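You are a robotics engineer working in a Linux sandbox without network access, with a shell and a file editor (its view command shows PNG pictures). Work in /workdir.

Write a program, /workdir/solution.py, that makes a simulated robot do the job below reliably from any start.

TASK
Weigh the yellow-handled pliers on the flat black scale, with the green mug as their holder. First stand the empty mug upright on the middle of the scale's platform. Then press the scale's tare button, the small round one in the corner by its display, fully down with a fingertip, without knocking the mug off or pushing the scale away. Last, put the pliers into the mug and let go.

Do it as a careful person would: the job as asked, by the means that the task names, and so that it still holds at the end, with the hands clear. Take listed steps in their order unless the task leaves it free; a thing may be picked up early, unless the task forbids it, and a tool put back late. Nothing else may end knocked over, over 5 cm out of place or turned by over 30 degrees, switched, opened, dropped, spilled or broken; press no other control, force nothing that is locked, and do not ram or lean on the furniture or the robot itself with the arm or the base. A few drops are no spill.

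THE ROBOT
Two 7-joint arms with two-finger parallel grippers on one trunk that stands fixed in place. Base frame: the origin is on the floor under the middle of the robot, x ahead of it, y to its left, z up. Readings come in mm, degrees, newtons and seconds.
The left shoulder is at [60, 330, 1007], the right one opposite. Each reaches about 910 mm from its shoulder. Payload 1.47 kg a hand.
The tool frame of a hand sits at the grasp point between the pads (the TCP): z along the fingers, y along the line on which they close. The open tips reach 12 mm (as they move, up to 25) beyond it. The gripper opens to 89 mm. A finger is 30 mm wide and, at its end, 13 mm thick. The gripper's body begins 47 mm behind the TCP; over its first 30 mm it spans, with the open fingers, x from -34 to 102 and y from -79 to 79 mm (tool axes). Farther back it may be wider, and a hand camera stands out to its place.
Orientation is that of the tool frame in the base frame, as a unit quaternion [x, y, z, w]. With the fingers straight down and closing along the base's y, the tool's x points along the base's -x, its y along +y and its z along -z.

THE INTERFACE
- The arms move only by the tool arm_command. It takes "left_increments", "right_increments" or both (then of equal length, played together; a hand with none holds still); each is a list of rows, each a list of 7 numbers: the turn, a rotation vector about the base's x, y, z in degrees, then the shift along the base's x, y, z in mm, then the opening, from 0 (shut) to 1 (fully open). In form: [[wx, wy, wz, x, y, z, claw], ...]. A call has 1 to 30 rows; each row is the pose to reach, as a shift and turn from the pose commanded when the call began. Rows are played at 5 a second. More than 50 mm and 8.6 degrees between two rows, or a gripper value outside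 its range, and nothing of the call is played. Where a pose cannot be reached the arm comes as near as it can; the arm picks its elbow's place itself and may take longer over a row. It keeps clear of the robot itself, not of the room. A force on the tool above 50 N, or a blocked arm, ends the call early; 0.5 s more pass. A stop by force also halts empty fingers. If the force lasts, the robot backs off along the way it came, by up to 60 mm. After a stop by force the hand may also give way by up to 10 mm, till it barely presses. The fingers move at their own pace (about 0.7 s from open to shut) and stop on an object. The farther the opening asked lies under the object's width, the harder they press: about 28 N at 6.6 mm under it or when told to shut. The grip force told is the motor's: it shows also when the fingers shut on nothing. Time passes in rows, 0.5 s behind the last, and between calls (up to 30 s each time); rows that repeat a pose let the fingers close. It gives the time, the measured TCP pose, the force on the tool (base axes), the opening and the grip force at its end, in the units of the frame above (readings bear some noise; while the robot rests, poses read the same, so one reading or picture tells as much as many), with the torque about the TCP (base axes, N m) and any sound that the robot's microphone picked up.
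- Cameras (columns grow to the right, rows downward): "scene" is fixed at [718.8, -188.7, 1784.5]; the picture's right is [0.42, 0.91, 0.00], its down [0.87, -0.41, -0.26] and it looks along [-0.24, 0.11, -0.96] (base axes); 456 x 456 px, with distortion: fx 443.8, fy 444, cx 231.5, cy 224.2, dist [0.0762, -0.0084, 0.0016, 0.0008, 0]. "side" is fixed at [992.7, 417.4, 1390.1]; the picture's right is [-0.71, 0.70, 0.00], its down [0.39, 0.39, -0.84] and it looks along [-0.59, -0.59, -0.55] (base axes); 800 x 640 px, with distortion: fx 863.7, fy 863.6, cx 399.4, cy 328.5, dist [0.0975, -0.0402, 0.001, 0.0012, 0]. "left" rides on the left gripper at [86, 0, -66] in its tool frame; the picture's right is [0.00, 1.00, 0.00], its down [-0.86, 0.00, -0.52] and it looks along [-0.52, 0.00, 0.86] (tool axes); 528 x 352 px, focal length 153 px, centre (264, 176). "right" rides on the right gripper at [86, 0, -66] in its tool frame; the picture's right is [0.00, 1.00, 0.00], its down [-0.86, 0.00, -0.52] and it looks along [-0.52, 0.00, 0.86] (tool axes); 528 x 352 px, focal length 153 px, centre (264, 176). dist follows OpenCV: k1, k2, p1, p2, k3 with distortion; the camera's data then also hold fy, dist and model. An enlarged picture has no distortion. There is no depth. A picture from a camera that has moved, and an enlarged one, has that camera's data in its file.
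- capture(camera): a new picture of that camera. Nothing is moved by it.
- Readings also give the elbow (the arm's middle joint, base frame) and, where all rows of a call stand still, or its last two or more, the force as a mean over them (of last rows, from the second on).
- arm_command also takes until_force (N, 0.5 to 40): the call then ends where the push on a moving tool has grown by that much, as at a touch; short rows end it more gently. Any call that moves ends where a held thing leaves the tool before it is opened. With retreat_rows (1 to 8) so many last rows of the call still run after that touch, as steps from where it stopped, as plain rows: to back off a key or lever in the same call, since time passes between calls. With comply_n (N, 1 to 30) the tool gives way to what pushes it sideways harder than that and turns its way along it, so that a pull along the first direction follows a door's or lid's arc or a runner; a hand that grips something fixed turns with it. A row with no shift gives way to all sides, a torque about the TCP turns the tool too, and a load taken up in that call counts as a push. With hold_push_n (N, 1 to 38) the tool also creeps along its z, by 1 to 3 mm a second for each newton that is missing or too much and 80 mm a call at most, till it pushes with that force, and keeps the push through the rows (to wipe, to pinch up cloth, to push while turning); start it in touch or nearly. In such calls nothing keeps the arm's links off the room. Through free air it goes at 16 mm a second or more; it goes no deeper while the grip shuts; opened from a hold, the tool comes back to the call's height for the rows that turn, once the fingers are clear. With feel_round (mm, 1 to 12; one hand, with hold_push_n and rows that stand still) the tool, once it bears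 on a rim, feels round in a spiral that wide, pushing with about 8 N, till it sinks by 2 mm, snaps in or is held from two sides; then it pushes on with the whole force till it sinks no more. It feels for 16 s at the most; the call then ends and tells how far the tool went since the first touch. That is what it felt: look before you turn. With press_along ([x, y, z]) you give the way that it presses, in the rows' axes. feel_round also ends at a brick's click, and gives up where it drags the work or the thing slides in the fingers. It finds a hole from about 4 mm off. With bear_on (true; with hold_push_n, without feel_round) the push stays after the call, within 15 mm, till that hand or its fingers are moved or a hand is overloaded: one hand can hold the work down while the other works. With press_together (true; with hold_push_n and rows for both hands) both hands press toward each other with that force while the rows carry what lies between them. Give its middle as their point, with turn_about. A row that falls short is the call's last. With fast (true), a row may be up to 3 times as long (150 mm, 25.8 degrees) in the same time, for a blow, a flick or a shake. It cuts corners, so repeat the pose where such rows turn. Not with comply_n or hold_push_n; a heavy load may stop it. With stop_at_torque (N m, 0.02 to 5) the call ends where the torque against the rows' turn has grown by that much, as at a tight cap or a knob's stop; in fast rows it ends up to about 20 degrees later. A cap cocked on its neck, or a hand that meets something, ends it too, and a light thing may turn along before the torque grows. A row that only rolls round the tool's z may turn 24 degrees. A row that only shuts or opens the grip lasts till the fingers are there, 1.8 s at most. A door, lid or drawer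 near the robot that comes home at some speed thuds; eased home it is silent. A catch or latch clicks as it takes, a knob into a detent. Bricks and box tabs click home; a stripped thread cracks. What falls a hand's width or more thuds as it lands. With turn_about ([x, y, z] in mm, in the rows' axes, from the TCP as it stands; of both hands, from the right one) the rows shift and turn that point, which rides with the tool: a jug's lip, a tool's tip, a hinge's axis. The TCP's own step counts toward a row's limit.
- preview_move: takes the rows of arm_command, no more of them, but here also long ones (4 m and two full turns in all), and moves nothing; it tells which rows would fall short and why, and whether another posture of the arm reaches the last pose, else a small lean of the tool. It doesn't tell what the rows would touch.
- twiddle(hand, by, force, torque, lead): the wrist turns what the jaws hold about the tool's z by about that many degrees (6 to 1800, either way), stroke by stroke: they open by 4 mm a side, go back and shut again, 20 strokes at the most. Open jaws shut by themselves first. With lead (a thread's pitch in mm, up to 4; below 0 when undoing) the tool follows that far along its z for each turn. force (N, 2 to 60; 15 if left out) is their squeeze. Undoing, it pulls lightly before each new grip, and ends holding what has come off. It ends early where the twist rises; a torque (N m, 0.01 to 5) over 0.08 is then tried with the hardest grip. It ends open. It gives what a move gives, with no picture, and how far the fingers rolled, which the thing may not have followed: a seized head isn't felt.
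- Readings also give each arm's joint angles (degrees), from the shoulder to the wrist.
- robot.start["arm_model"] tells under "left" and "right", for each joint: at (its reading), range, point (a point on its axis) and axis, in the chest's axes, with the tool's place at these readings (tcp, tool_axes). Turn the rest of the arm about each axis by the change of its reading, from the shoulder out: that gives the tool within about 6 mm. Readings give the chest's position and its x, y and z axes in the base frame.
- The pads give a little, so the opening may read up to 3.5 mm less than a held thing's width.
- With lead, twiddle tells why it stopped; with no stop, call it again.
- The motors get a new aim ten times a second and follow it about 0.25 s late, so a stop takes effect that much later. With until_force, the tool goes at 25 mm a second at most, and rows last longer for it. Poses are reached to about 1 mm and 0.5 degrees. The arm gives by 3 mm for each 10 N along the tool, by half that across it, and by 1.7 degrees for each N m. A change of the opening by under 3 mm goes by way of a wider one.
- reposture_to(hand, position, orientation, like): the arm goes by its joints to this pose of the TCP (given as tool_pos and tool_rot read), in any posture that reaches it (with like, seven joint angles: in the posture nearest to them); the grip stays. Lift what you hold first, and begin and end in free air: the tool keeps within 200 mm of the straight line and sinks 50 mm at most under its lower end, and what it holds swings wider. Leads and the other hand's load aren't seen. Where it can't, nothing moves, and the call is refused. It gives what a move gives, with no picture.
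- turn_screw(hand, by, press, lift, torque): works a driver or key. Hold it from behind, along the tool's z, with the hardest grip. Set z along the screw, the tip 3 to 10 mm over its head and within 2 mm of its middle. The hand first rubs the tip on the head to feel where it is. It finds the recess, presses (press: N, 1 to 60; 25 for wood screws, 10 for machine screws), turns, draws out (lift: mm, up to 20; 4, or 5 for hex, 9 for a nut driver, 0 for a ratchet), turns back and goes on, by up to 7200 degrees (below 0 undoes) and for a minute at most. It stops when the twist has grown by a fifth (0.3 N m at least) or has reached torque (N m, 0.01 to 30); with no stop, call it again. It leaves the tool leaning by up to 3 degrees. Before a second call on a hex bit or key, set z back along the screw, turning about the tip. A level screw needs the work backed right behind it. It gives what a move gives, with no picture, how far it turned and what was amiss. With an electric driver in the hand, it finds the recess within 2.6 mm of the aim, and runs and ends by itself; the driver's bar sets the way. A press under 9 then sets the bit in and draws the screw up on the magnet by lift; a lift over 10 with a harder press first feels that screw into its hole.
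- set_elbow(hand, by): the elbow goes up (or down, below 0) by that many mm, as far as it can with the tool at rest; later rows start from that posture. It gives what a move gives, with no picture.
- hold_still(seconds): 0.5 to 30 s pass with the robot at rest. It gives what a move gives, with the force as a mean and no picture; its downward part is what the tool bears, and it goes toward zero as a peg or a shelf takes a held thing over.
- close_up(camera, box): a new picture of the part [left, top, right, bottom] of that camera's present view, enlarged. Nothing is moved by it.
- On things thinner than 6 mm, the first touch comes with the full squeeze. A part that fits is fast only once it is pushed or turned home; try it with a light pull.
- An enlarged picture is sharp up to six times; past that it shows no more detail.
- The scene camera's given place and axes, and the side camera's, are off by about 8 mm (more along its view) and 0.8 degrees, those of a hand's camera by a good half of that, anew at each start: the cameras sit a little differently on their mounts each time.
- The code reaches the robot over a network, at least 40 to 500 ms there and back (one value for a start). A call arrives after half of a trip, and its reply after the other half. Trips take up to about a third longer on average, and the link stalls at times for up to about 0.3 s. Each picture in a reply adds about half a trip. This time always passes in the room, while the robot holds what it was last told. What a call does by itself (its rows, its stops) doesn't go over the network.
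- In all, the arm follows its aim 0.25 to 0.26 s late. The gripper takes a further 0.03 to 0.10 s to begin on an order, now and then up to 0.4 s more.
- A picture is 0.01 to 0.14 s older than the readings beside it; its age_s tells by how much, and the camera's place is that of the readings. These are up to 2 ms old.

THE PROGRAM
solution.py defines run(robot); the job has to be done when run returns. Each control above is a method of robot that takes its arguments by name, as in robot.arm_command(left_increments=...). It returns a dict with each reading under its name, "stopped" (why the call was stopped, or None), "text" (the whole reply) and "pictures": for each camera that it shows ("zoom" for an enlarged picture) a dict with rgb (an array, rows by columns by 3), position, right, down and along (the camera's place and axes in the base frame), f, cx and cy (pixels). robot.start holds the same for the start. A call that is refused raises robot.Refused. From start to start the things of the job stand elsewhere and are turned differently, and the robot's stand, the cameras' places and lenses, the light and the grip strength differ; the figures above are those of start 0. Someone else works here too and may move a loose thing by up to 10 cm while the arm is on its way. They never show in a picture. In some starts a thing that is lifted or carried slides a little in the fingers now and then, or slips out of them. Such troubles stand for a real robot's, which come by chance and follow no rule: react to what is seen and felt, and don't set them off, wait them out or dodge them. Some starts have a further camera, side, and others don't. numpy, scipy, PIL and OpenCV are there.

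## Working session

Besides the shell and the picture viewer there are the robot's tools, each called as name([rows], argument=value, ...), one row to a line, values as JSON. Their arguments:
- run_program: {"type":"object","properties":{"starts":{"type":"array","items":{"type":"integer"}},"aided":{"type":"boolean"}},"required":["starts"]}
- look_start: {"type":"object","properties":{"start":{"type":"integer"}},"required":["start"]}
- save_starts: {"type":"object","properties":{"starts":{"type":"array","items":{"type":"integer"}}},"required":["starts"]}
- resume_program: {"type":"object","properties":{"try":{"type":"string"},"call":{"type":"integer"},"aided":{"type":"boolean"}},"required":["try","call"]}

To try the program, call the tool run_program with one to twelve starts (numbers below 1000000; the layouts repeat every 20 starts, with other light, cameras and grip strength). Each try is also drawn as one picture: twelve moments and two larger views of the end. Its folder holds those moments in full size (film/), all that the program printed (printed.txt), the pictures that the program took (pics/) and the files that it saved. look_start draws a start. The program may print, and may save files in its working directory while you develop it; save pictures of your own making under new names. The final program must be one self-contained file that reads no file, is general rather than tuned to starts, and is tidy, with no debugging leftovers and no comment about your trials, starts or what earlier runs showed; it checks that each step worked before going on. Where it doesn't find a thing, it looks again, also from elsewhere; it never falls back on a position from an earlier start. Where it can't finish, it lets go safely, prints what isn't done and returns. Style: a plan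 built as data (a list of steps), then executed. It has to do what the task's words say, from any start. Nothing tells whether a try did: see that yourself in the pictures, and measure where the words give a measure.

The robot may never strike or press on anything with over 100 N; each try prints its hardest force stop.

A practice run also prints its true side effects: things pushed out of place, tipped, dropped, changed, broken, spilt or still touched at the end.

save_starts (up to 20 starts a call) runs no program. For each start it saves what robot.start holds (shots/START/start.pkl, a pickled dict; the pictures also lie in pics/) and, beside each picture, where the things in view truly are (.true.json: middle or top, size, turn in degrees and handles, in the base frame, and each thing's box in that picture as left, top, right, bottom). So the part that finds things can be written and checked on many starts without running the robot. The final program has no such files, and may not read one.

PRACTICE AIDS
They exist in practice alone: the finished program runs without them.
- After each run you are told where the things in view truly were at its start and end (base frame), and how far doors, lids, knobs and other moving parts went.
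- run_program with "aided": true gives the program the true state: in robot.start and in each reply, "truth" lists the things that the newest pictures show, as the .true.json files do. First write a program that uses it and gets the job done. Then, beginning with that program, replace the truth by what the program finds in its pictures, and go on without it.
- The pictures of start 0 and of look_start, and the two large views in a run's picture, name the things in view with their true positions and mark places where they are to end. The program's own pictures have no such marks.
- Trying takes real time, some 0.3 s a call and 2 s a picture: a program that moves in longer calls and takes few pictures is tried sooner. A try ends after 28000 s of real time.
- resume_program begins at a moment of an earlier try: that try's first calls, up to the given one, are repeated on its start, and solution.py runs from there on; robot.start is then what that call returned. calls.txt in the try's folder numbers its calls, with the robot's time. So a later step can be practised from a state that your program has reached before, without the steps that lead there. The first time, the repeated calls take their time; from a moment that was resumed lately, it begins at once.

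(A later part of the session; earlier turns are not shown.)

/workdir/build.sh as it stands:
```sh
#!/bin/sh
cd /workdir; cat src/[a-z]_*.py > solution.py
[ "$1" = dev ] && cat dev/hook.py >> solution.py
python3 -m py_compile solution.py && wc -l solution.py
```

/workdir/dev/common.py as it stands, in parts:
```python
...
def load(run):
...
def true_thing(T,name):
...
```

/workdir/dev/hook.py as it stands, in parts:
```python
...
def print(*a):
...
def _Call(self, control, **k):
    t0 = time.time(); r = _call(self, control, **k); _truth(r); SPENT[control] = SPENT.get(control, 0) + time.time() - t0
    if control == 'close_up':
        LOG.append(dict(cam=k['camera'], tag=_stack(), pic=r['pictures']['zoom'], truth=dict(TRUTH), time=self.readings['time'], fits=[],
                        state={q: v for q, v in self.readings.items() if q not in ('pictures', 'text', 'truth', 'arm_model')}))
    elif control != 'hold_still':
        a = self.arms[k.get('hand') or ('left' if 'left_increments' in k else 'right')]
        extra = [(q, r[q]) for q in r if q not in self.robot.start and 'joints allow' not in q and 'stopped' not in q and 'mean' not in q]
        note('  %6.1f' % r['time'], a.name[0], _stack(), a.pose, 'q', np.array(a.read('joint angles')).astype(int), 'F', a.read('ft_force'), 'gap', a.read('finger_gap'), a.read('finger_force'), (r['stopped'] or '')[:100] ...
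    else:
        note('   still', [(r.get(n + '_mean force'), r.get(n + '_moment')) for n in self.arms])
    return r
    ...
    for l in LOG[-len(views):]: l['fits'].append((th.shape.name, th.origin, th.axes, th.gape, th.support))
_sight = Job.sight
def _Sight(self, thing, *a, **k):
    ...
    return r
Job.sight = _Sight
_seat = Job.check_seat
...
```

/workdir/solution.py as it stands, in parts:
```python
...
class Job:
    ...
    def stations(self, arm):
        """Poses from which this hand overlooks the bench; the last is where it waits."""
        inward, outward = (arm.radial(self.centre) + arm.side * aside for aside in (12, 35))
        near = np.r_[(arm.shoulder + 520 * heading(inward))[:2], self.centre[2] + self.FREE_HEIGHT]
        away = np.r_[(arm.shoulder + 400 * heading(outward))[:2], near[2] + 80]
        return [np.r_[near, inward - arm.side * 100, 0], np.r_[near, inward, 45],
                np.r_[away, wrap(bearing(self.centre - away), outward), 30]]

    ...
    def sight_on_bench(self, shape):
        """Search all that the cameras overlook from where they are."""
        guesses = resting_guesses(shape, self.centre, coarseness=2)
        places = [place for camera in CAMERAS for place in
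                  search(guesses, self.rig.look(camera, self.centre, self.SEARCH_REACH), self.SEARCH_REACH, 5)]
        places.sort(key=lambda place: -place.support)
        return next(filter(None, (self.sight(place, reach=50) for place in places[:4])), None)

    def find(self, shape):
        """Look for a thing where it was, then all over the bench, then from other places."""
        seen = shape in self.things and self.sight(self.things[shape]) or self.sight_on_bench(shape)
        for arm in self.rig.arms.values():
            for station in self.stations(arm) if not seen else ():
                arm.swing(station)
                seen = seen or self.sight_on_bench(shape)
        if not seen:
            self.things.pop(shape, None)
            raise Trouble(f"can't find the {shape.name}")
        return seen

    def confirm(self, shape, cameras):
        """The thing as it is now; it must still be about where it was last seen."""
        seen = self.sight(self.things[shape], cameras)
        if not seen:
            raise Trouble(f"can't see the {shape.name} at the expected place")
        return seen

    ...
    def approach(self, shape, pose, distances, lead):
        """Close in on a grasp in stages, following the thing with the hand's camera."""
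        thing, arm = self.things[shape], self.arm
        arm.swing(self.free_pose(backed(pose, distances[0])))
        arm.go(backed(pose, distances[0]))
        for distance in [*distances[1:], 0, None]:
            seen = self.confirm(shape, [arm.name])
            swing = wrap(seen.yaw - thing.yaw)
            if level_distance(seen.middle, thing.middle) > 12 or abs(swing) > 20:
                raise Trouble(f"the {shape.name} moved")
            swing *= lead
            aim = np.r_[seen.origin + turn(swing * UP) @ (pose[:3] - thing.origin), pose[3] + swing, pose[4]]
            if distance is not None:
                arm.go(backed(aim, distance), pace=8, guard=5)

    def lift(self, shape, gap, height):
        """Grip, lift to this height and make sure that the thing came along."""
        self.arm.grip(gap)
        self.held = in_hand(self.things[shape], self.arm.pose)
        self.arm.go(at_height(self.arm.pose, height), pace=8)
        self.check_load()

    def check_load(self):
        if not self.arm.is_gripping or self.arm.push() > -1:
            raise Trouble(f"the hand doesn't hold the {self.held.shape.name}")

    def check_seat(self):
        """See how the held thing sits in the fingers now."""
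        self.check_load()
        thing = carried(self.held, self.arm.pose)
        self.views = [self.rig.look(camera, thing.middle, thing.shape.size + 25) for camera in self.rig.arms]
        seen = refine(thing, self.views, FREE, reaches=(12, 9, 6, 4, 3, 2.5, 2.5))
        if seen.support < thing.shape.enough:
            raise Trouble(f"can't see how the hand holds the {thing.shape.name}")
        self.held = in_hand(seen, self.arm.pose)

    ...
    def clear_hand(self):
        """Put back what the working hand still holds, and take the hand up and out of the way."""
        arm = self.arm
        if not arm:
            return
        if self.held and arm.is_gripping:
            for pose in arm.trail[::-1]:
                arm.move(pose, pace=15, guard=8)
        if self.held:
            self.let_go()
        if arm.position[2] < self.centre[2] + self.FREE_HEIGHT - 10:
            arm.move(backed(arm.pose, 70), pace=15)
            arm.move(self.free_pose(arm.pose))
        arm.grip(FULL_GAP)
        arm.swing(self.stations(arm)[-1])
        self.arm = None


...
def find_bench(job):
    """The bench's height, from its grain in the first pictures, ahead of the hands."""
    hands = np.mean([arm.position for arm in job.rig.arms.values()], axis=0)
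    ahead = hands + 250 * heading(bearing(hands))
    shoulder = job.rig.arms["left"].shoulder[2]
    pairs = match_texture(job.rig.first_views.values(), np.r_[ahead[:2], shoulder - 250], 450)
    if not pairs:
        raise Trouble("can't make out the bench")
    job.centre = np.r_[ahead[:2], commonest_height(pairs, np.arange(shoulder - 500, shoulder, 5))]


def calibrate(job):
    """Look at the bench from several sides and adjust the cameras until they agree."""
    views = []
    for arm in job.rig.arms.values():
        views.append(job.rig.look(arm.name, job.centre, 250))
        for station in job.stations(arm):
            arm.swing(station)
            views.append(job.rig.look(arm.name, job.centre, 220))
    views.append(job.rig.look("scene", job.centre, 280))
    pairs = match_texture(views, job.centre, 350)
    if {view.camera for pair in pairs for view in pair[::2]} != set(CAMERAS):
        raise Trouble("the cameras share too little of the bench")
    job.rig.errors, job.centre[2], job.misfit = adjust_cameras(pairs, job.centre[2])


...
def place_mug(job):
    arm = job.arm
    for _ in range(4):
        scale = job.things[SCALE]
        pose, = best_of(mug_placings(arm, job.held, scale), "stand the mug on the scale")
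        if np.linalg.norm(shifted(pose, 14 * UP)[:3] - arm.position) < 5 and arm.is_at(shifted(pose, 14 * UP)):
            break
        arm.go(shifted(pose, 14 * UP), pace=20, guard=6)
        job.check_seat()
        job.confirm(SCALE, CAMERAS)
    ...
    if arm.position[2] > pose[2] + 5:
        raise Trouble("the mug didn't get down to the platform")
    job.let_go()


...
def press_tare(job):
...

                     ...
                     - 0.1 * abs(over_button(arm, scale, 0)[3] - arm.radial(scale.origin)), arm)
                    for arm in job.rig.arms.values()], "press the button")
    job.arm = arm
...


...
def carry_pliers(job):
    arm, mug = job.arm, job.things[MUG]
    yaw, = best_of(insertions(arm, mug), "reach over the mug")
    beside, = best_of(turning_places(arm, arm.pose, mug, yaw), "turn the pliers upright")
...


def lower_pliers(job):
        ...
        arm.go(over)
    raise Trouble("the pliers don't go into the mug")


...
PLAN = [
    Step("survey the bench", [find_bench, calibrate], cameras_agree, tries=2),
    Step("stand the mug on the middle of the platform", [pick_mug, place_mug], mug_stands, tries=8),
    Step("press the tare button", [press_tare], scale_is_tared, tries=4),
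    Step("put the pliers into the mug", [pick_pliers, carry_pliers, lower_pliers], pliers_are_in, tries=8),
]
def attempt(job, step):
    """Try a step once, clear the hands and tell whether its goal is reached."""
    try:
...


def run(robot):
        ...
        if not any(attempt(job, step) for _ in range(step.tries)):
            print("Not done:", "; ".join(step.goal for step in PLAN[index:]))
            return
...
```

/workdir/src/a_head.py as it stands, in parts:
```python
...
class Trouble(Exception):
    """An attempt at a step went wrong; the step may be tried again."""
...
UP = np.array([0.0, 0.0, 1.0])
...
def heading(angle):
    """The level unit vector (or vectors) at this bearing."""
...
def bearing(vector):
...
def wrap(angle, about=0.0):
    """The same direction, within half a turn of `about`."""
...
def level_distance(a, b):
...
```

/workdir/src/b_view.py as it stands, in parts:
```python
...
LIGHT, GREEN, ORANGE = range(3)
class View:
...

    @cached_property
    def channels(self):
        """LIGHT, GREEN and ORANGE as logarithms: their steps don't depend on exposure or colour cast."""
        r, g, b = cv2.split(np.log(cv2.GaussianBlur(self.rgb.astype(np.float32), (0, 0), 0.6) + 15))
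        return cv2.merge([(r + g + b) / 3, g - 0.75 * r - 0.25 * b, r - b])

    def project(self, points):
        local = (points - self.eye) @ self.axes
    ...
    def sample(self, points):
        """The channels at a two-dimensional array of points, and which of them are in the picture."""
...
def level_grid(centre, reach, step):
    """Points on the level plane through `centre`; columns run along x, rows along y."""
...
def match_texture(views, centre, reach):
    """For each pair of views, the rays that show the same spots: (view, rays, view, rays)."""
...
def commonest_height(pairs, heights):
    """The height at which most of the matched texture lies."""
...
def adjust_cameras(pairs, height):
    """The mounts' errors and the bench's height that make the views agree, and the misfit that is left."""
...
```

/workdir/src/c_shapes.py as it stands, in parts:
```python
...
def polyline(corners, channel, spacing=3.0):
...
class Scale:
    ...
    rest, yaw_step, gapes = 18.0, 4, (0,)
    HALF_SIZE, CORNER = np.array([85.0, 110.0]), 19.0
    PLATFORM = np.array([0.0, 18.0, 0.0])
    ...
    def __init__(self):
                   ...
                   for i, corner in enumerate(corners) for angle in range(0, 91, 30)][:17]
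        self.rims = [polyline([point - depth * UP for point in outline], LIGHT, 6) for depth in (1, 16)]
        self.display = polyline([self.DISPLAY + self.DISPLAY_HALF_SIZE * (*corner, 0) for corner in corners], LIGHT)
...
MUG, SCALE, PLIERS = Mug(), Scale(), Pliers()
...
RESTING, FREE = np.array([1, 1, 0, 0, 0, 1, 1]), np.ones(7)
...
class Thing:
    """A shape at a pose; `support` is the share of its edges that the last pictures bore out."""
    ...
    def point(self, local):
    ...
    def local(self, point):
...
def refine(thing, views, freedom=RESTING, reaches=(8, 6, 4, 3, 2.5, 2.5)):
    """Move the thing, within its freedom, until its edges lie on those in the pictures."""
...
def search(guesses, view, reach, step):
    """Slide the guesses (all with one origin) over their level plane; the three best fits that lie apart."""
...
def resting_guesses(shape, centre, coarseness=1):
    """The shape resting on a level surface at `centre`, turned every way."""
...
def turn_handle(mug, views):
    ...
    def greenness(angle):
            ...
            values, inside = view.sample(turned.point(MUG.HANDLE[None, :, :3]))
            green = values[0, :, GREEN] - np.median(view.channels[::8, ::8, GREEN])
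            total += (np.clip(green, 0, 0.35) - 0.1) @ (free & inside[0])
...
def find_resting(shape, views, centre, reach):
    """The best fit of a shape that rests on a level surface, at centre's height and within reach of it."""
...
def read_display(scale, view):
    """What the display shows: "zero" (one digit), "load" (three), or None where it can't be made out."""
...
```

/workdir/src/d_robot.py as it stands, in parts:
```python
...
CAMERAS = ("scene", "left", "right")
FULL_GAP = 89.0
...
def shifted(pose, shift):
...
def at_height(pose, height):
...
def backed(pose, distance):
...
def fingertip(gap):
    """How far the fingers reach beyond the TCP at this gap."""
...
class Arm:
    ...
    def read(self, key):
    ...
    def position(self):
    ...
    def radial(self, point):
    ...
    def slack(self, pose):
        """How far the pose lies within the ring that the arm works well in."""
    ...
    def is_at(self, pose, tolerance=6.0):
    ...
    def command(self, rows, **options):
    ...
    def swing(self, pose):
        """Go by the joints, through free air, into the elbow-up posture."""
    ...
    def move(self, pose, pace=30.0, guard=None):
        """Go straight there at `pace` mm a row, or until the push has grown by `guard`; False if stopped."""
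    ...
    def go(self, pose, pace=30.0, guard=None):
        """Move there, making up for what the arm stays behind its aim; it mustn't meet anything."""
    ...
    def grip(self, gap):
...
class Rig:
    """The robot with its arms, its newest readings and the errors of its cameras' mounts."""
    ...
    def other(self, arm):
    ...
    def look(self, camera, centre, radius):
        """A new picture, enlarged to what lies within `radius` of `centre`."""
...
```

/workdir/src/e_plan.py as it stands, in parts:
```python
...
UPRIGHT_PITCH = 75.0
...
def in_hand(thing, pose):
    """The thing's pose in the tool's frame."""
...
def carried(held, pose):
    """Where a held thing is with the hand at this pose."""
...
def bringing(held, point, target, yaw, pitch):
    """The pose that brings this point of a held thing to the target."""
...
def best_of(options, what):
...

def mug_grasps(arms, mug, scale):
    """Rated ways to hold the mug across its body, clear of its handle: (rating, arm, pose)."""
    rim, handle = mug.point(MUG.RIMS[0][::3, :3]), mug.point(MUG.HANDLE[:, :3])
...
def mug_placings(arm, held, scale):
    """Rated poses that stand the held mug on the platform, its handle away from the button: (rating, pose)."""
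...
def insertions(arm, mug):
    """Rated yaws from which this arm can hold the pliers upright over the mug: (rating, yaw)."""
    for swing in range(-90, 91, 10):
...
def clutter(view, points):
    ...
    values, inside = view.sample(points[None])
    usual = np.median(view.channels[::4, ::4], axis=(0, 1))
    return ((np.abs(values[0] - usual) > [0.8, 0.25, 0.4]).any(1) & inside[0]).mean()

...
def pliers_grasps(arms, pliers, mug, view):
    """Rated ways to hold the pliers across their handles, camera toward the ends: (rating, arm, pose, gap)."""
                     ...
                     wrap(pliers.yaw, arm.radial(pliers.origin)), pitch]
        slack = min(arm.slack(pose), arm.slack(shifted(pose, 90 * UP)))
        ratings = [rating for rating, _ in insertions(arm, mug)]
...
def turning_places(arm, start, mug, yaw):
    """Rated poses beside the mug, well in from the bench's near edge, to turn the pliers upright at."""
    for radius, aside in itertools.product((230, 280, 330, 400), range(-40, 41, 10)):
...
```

View /workdir/dev/t.png

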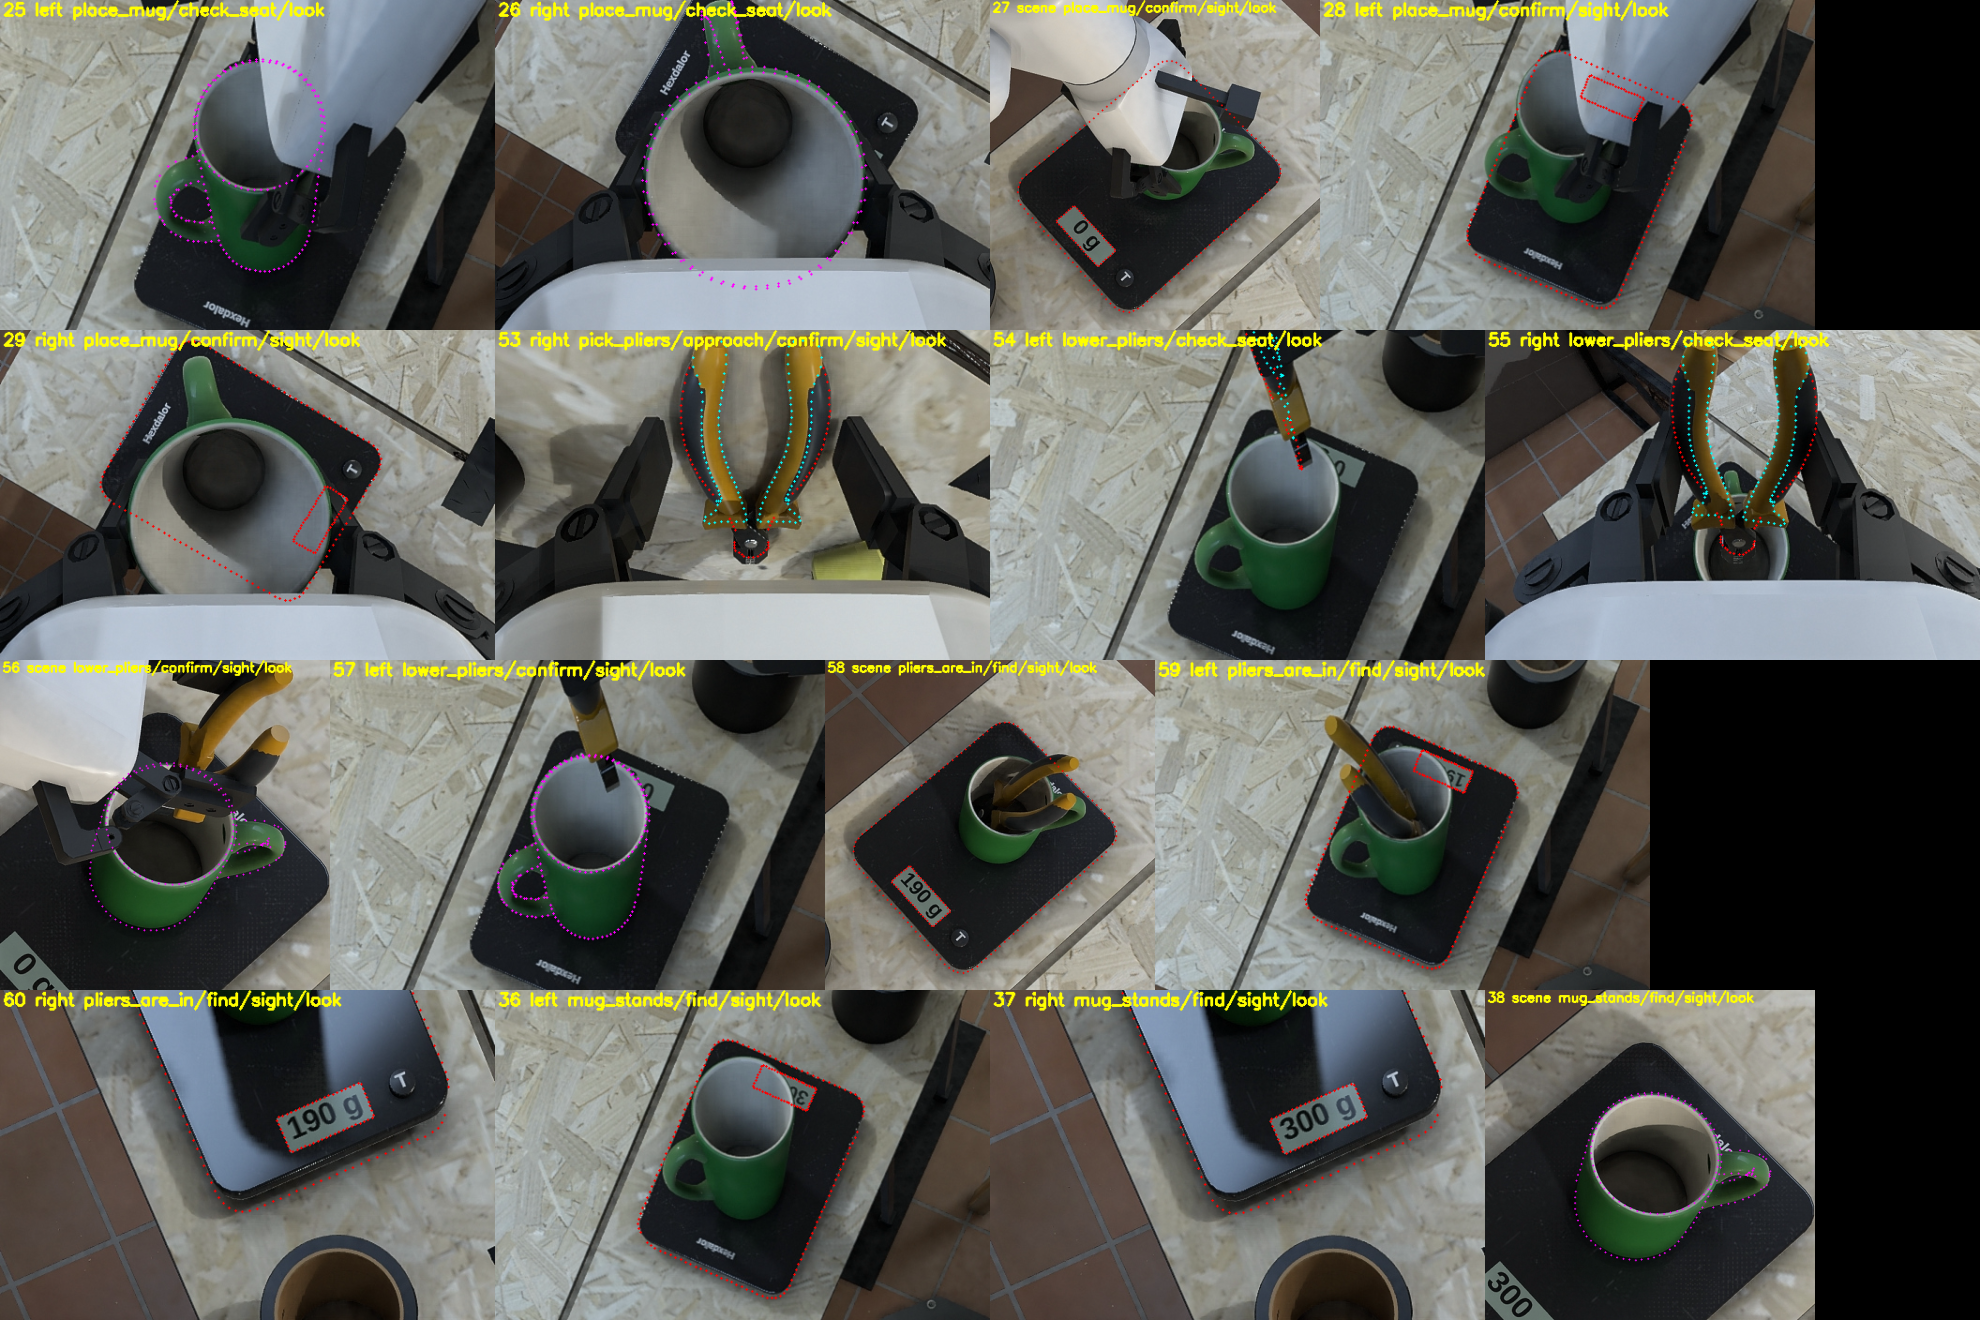

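```bash
cd /workdir; cat > dev/t4.py <<'E'
exec(open('/workdir/dev/common.py').read())
V=[]
for run in ['007_start1','007_start6','007_start13']:
    L=load(run)
    V+=[(l['view'],true_thing(l['truth'],'scale')) for l in L if any(f[0]=='scale' for f in l['fits'])][:22]
def make(hs,corner,d0,d1,inset=0):
    corners = [(1, 1), (-1, 1), (-1, -1), (1, -1), (1, 1)]
    def ol(i0): return [np.r_[(hs-i0 - corner) * c, 0] + corner * heading(90 * i + angle) for i, c in enumerate(corners) for angle in range(0, 91, 30)][:17]
    SCALE.rims=[polyline([p-d0*UP for p in ol(0)],LIGHT,6),polyline([p-d1*UP for p in ol(inset)],LIGHT,6)]
for hs,c,d0,d1,ins in [((85,110),19,1,16,0),((85,110),19,1,12,0),((85,110),19,1,9,0),((85,110),19,1,7,0),((85,110),19,1,5,0),((85,110),19,1,17,4),((85,110),19,1,17,7),((85,110),19,2,8,0),((85,110),16,1,8,0),((85,110),22,1,8,0)]:
    make(np.array(hs,float),c,d0,d1,ins)
    F=[refine(t,[v]) for v,t in V]
    print(hs,c,d0,d1,ins,'%.3f'%np.mean([f.support for f in F]),np.sqrt(np.mean([(f.origin-t.origin)[:2]**2 for f,(v,t) in zip(F,V) if f.support>.3],0)))
E
python3 dev/t4.py
```

```text
(85, 110) 19 1 16 0 0.517 [1.3 1.9]
(85, 110) 19 1 12 0 0.545 [1.3 1.7]
(85, 110) 19 1 9 0 0.560 [1.4 1.5]
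(85, 110) 19 1 7 0 0.581 [1.1 1.4]
(85, 110) 19 1 5 0 0.601 [1.1 1.2]
(85, 110) 19 1 17 4 0.567 [1.6 1.3]
(85, 110) 19 1 17 7 0.462 [2.4 1.1]
(85, 110) 19 2 8 0 0.609 [1.2 1.4]
(85, 110) 16 1 8 0 0.542 [1.6 1.4]
(85, 110) 22 1 8 0 0.581 [1.  1.4]
```

```bash
cd /workdir; python3 - <<'E'
s=open('dev/t4.py').read()
a=s.index('for hs,c,d0'); b=s.index('\n',a)
s=s[:a]+"for hs,c,d0,d1,ins in [((85,110),20,2,5,0),((85,110),20,3,6,0),((85,110),20,2,3,0),((85,110),21,2,5,0),((84.5,109.5),20,2,5,0),((84.5,109.5),20,1,6,0),((84,109),20,1,7,0),((84,109),20,2,8,0),((85,110),20,3,4,0),((85,110),20,4,6,0)]:"+s[b:]
open('dev/t4.py','w').write(s)
E
python3 dev/t4.py
```

```text
(85, 110) 20 2 5 0 0.639 [1.  1.2]
(85, 110) 20 3 6 0 0.642 [0.9 1.3]
(85, 110) 20 2 3 0 0.646 [1.  1.1]
(85, 110) 21 2 5 0 0.638 [0.9 1.2]
(84.5, 109.5) 20 2 5 0 0.660 [0.9 1.2]
(84.5, 109.5) 20 1 6 0 0.644 [0.9 1.2]
(84, 109) 20 1 7 0 0.663 [0.9 1.2]
(84, 109) 20 2 8 0 0.656 [0.9 1.3]
(85, 110) 20 3 4 0 0.655 [0.9 1.2]
(85, 110) 20 4 6 0 0.637 [0.9 1.4]
```

```bash
cd /workdir; python3 - <<'E'
s=open('src/c_shapes.py').read()
s=s.replace("np.array([85.0, 110.0]), 19.0","np.array([84.5, 109.5]), 20.0").replace("for depth in (1, 16)]","for depth in (2, 5)]")
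s+='''

def yellow_above(mug, views, radius, low, high):
    """The volume (cm3) in this part of the space over the mug's rim that looks yellow in every view."""
    points = np.vstack([level_grid(height * UP, radius, 3).reshape(1, -1, 3) for height in range(low, high, 3)])
    yellow = np.hypot(points[..., 0], points[..., 1]) < radius
    for view in views:
        values, inside = view.sample(mug.point(points))
        yellow &= (values[..., ORANGE] - view.usual[ORANGE] > 0.4) | ~inside
    return yellow.sum() * 0.3 ** 3
'''
s=s.replace("values[0, :, GREEN] - np.median(view.channels[::8, ::8, GREEN])","values[0, :, GREEN] - view.usual[GREEN]")
open('src/c_shapes.py','w').write(s)
s=open('src/b_view.py').read()
s=s.replace('''    def project(self''','''    @cached_property
    def usual(self):
        """The channels of the picture's brighter half: the bench, as a rule."""
        pixels = self.channels[::4, ::4].reshape(-1, 3)
        return np.median(pixels[pixels[:, LIGHT] >= np.median(pixels[:, LIGHT])], axis=0)

    def project(self''')
open('src/b_view.py','w').write(s)
s=open('src/e_plan.py').read()
s=s.replace('''    usual = np.median(view.channels[::4, ::4], axis=(0, 1))
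''','').replace("values[0] - usual) > [0.8, 0.25, 0.4]","values[0] - view.usual) > [0.9, 0.25, 0.4]").replace("arm.slack(shifted(pose, 90 * UP))","arm.slack(backed(pose, 110))").replace("def mug_grasps(arms, mug, scale)","def mug_grasps(arms, mug)")
open('src/e_plan.py','w').write(s)
E
cat > src/f_job.py <<'E'


# ---------------------------------------------------------------- what is known of the job

class Job:
    """The bench, the things as they were last seen, the newest pictures, and the arm that is at work."""

    SEARCH_REACH = 480
    FREE_HEIGHT = 235

    def __init__(self, robot):
        self.rig = Rig(robot)
        self.centre = None
        self.misfit = np.inf
        self.things = {}
        self.views = []
        self.arm = None
        self.held = None
        self.tared = False

    def stations(self, arm):
        """Poses from which this hand overlooks the bench; the last is where it waits."""
        inward, outward = (arm.radial(self.centre) + arm.side * aside for aside in (12, 35))
        near = np.r_[(arm.shoulder + 520 * heading(inward))[:2], self.centre[2] + self.FREE_HEIGHT]
        away = np.r_[(arm.shoulder + 420 * heading(outward))[:2], near[2] + 80]
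        return [np.r_[near, inward - arm.side * 100, 0], np.r_[near, inward, 45],
                np.r_[away, wrap(bearing(self.centre - away), outward), 52]]

    def hover(self, pose):
        """The nearest pose above this one that is clear of all on the bench and within the arm's reach."""
        pose = at_height(pose, max(pose[2], self.centre[2] + self.FREE_HEIGHT))
        options = [shifted(pose, shift * heading(self.arm.radial(pose))) for shift in range(-200, 101, 10)]
        return max(options, key=lambda option: 10 * min(self.arm.slack(option), 15) - level_distance(option, pose))

    def look_at(self, thing, cameras, margin=25):
        self.views = [self.rig.look(camera, thing.middle, thing.shape.size + margin) for camera in cameras]

    def surfaces(self, thing):
        """The heights on which a thing may rest about this place; one view alone can't tell them apart."""
        scale = self.things.get(SCALE)
        if len(self.views) == 1 or thing.shape is SCALE or not scale:
            return [thing.origin[2] - thing.shape.rest]
        return [self.centre[2]] + [scale.origin[2]] * int(level_distance(thing.origin, scale.origin) < 250)

    def recognise(self, thing, reach=25):
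        """The thing as the newest pictures show it, within reach of this pose; None if it isn't there."""
        kept = refine(thing, self.views)
        fits = [find_resting(thing.shape, self.views, np.r_[thing.origin[:2], height], reach)
                for height in self.surfaces(thing)]
        seen = max([kept, *fits], key=lambda fit: fit.support + 0.06 * (fit is kept))
        if seen.support < thing.shape.enough:
            return None
        self.things[thing.shape] = seen
        return seen

    def sight(self, thing, cameras=CAMERAS, reach=25):
        self.look_at(thing, cameras, reach)
        return self.recognise(thing, reach)

    def sight_on_bench(self, shape):
        """Search all that the cameras overlook from where they are."""
        guesses = resting_guesses(shape, self.centre, coarseness=2)
        places = [place for camera in CAMERAS for place in
                  search(guesses, self.rig.look(camera, self.centre, self.SEARCH_REACH), self.SEARCH_REACH, 5)]
        places.sort(key=lambda place: -place.support)
        return next(filter(None, (self.sight(place, reach=50) for place in places[:4])), None)

    def find(self, shape):
        """Look for a thing where it was, then all over the bench, then from other places."""
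        seen = shape in self.things and self.sight(self.things[shape]) or self.sight_on_bench(shape)
        for arm in self.rig.arms.values():
            for station in self.stations(arm) if not seen else ():
                arm.swing(station)
                seen = seen or self.sight_on_bench(shape)
        if not seen:
            self.things.pop(shape, None)
            raise Trouble(f"can't find the {shape.name}")
        return seen

    def confirm(self, shape, cameras):
        """The thing as it is now; it must still be about where it was last seen."""
        seen = self.sight(self.things[shape], cameras)
        if not seen:
            raise Trouble(f"can't see the {shape.name} at the expected place")
        return seen

    def approach(self, shape, pose, distances):
        """Close in on a grasp in stages, following the thing with the hand's camera."""
        thing, arm = self.things[shape], self.arm
        arm.swing(self.hover(backed(pose, distances[0])))
        arm.go(backed(pose, distances[0]))
        for distance in [*distances[1:], 0, None]:
            seen = self.confirm(shape, [arm.name])
            if max(level_distance(seen.middle, thing.middle), level_distance(seen.origin, thing.origin)) > 8:
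                raise Trouble(f"the {shape.name} moved")
            if distance is not None:
                arm.go(backed(shifted(pose, seen.middle - thing.middle), distance), pace=8, guard=5)

    def lift(self, shape, gap, height):
        """Grip, lift to this height and make sure that the thing came along."""
        self.arm.grip(gap)
        self.held = in_hand(self.things[shape], self.arm.pose)
        self.arm.go(at_height(self.arm.aim, height), pace=8)
        self.check_load()

    def check_load(self):
        if not self.arm.is_gripping or self.arm.push() > -1:
            raise Trouble(f"the hand doesn't hold the {self.held.shape.name}")

    def check_seat(self):
        """See how the held thing sits in the fingers now."""
        self.check_load()
        thing = carried(self.held, self.arm.pose)
        self.look_at(thing, self.rig.arms)
        seen = refine(thing, self.views, FREE, reaches=(12, 9, 6, 4, 3, 2.5, 2.5))
        if seen.support < thing.shape.enough:
            raise Trouble(f"can't see how the hand holds the {thing.shape.name}")
        self.held = in_hand(seen, self.arm.pose)

    def let_go(self):
        self.arm.grip(FULL_GAP)
        self.things.pop(self.held.shape, None)
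        self.held = None

    def clear_hand(self):
        """Put back what the working hand still holds, and take the hand up and out of the way."""
        arm = self.arm
        if not arm:
            return
        if self.held and arm.is_gripping:
            for pose in arm.trail[::-1]:
                arm.move(pose, pace=15, guard=8)
        if self.held:
            self.let_go()
        if arm.position[2] < self.centre[2] + self.FREE_HEIGHT - 10:
            arm.move(backed(arm.aim, 70), pace=15)
            arm.move(self.hover(arm.aim))
        if arm.opening < 1:
            arm.grip(FULL_GAP)
        arm.swing(self.stations(arm)[-1])
        self.arm = None


# ---------------------------------------------------------------- the steps

def find_bench(job):
    """The bench's height, from its grain in the first pictures, ahead of the hands."""
    hands = np.mean([arm.position for arm in job.rig.arms.values()], axis=0)
    ahead = hands + 250 * heading(bearing(hands))
    shoulder = job.rig.arms["left"].shoulder[2]
    pairs = match_texture(job.rig.first_views.values(), np.r_[ahead[:2], shoulder - 250], 450)
    if not pairs:
        raise Trouble("can't make out the bench")
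    job.centre = np.r_[ahead[:2], commonest_height(pairs, np.arange(shoulder - 500, shoulder, 5))]


def calibrate(job):
    """Look at the bench from several sides and adjust the cameras until they agree."""
    views = []
    for arm in job.rig.arms.values():
        views.append(job.rig.look(arm.name, job.centre, 250))
        for station in job.stations(arm):
            arm.swing(station)
            views.append(job.rig.look(arm.name, job.centre, 220))
    views.append(job.rig.look("scene", job.centre, 280))
    pairs = match_texture(views, job.centre, 350)
    if {view.camera for pair in pairs for view in pair[::2]} != set(CAMERAS):
        raise Trouble("the cameras share too little of the bench")
    job.rig.errors, job.centre[2], job.misfit = adjust_cameras(pairs, job.centre[2])


def cameras_agree(job):
    return job.misfit < 1.5


def pick_mug(job):
    scale, mug = job.things.get(SCALE) or job.find(SCALE), job.find(MUG)
    job.tared = False
    job.arm, pose = best_of(mug_grasps(job.rig.arms.values(), mug), "hold the mug")
    job.approach(MUG, pose, distances=(110, 70, 35))
    job.lift(MUG, 45, pose[2] + scale.origin[2] + 14 - (mug.origin[2] - MUG.HEIGHT))


def place_mug(job):
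    arm = job.arm
    for _ in range(4):
        pose, = best_of(mug_placings(arm, job.held, job.things[SCALE]), "stand the mug on the scale")
        if arm.is_at(shifted(pose, 14 * UP)):
            break
        arm.go(shifted(pose, 14 * UP), pace=20, guard=6)
        job.check_seat()
        job.confirm(SCALE, CAMERAS)
    arm.move(shifted(pose, -8 * UP), pace=1.5, guard=4)
    if arm.position[2] > pose[2] + 5:
        raise Trouble("the mug didn't get down to the platform")
    job.let_go()


def off_middle(mug, scale):
    """How far the mug's foot is from the middle of the platform."""
    return np.linalg.norm(scale.local(mug.point((0, 0, -MUG.HEIGHT))) - SCALE.PLATFORM)


def mug_stands(job):
    scale = job.find(SCALE)
    mug = job.recognise(job.things.get(MUG) or Thing(MUG, scale.point(SCALE.PLATFORM + MUG.rest * UP), np.eye(3)))
    return bool(mug) and off_middle(mug, scale) < (16 if job.tared else 8) and mug.tilt < 5


def press_tare(job):
    def over_button(arm, scale, height):
        button = scale.point(SCALE.BUTTON)
        yaw = wrap(bearing(button - job.things[MUG].origin), arm.radial(button))
        return np.r_[button + (fingertip(0) + height) * UP, yaw, 0]

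    scale = job.things[SCALE]
    arm, = best_of([(min(arm.slack(over_button(arm, scale, 110)), 100)
                     - 0.1 * abs(over_button(arm, scale, 0)[3] - arm.radial(scale.origin)), arm)
                    for arm in job.rig.arms.values()], "press the button")
    job.arm = arm
    arm.swing(job.hover(over_button(arm, scale, 0)))
    arm.grip(0)
    arm.go(over_button(arm, scale, 110))
    for height in (50, 8):
        scale = job.confirm(SCALE, [arm.name])
        arm.go(over_button(arm, scale, height), guard=6)
    arm.move(over_button(arm, scale, -6), pace=1, guard=4)
    arm.command([[0, 0, 0, 0, 0, 0, 0]] * 10, hold_push_n=10)
    push, pressed = arm.push(), arm.pose
    arm.go(over_button(arm, scale, 110))
    arm.grip(FULL_GAP)
    display = read_display(job.confirm(SCALE, [arm.name]), job.views[0])
    job.tared = display == "zero"
    print("push", push, pressed, display)


def scale_is_tared(job):
    return job.tared


def pick_pliers(job):
    pliers = job.find(PLIERS)
    job.arm, pose, gap = best_of(pliers_grasps(job.rig.arms.values(), pliers, job.things[MUG], job.views[0]),
                                 "hold the pliers")
    job.arm.grip(gap)
    job.approach(PLIERS, pose, distances=(110, 65, 28))
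    job.lift(PLIERS, 30, pose[2] + 75)


def carry_pliers(job):
    arm, mug = job.arm, job.things[MUG]
    yaw, = best_of(insertions(arm, mug), "reach over the mug")
    beside, = best_of(turning_places(arm, arm.aim, mug, yaw), "turn the pliers upright")
    arm.go(beside, pace=20)
    over = bringing(job.held, (PLIERS.GUARDS, 0, 0), mug.origin + 80 * UP, yaw, UPRIGHT_PITCH)
    arm.go(np.r_[beside[:2], over[2:]], pace=20)
    arm.go(over, pace=20)


def lower_pliers(job):
    arm = job.arm
    for _ in range(3):
        job.check_seat()
        mug = job.confirm(MUG, ["scene", job.rig.other(arm).name])
        over = bringing(job.held, (PLIERS.GUARDS, 0, 0), mug.origin + 80 * UP, *arm.aim[3:])
        arm.go(over)
        nose = carried(job.held, over).point((PLIERS.NOSE, 0, 0))
        bottom = shifted(over, (mug.origin[2] - MUG.DEPTH - nose[2]) * UP)
        arm.move(shifted(bottom, -5 * UP), pace=4.5, guard=4)
        if arm.position[2] < bottom[2] + 15:
            job.let_go()
            return
        arm.go(over)
    raise Trouble("the pliers don't go into the mug")


def pliers_are_in(job):
    """Their handles come out of the mug's mouth and stand above it, and the scale shows their weight."""
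    scale, mug = job.things[SCALE], job.things[MUG]
    job.views = [job.rig.look(camera, mug.origin, 170) for camera in CAMERAS]
    displays = [read_display(scale, view) for view in job.views]
    print(displays, yellow_above(mug, job.views, 33, -15, 3), yellow_above(mug, job.views, 85, 30, 75))
    return ("zero" not in displays
            and min(yellow_above(mug, job.views, 33, -15, 3), yellow_above(mug, job.views, 85, 30, 75)) > 0.3)


@dataclass
class Step:
    goal: str
    actions: list
    check: object
    tries: int


PLAN = [
    Step("survey the bench", [find_bench, calibrate], cameras_agree, tries=2),
    Step("stand the mug on the middle of the platform", [pick_mug, place_mug], mug_stands, tries=8),
    Step("press the tare button", [press_tare], scale_is_tared, tries=4),
    Step("put the pliers into the mug", [pick_pliers, carry_pliers, lower_pliers], pliers_are_in, tries=8),
]


def attempt(job, goal, *actions):
    """Do the actions in turn; the last one's result, or None after trouble."""
    try:
        return [action(job) for action in actions][-1]
    except Trouble as trouble:
        print(f"{goal}: {trouble}")
        return None


def run(robot):
    """Take the steps in their order; after each, go back to the first whose goal doesn't hold."""
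    job, index = Job(robot), 0
    tries_left = [step.tries for step in PLAN]
    while index < len(PLAN) and tries_left[index]:
        tries_left[index] -= 1
        attempt(job, PLAN[index].goal, *PLAN[index].actions)
        attempt(job, "clear the hands", Job.clear_hand)
        index = next((i for i, step in enumerate(PLAN[:index + 1]) if not attempt(job, step.goal, step.check)), index + 1)
    print("Not done: " + "; ".join(step.goal for step in PLAN[index:]) if PLAN[index:] else "Done.")
E
python3 - <<'E'
s=open('/workdir/dev/hook.py').read()
s=s.replace("_sight = Job.sight","_sight = Job.recognise").replace("Job.sight = _Sight","Job.recognise = _Sight")
s=s.replace("'F', a.read('ft_force')","'E', np.array(a.read('elbow')).astype(int), 'F', a.read('ft_force')")
open('/workdir/dev/hook.py','w').write(s)
E
./build.sh dev
```

```text
1146 solution.py
```

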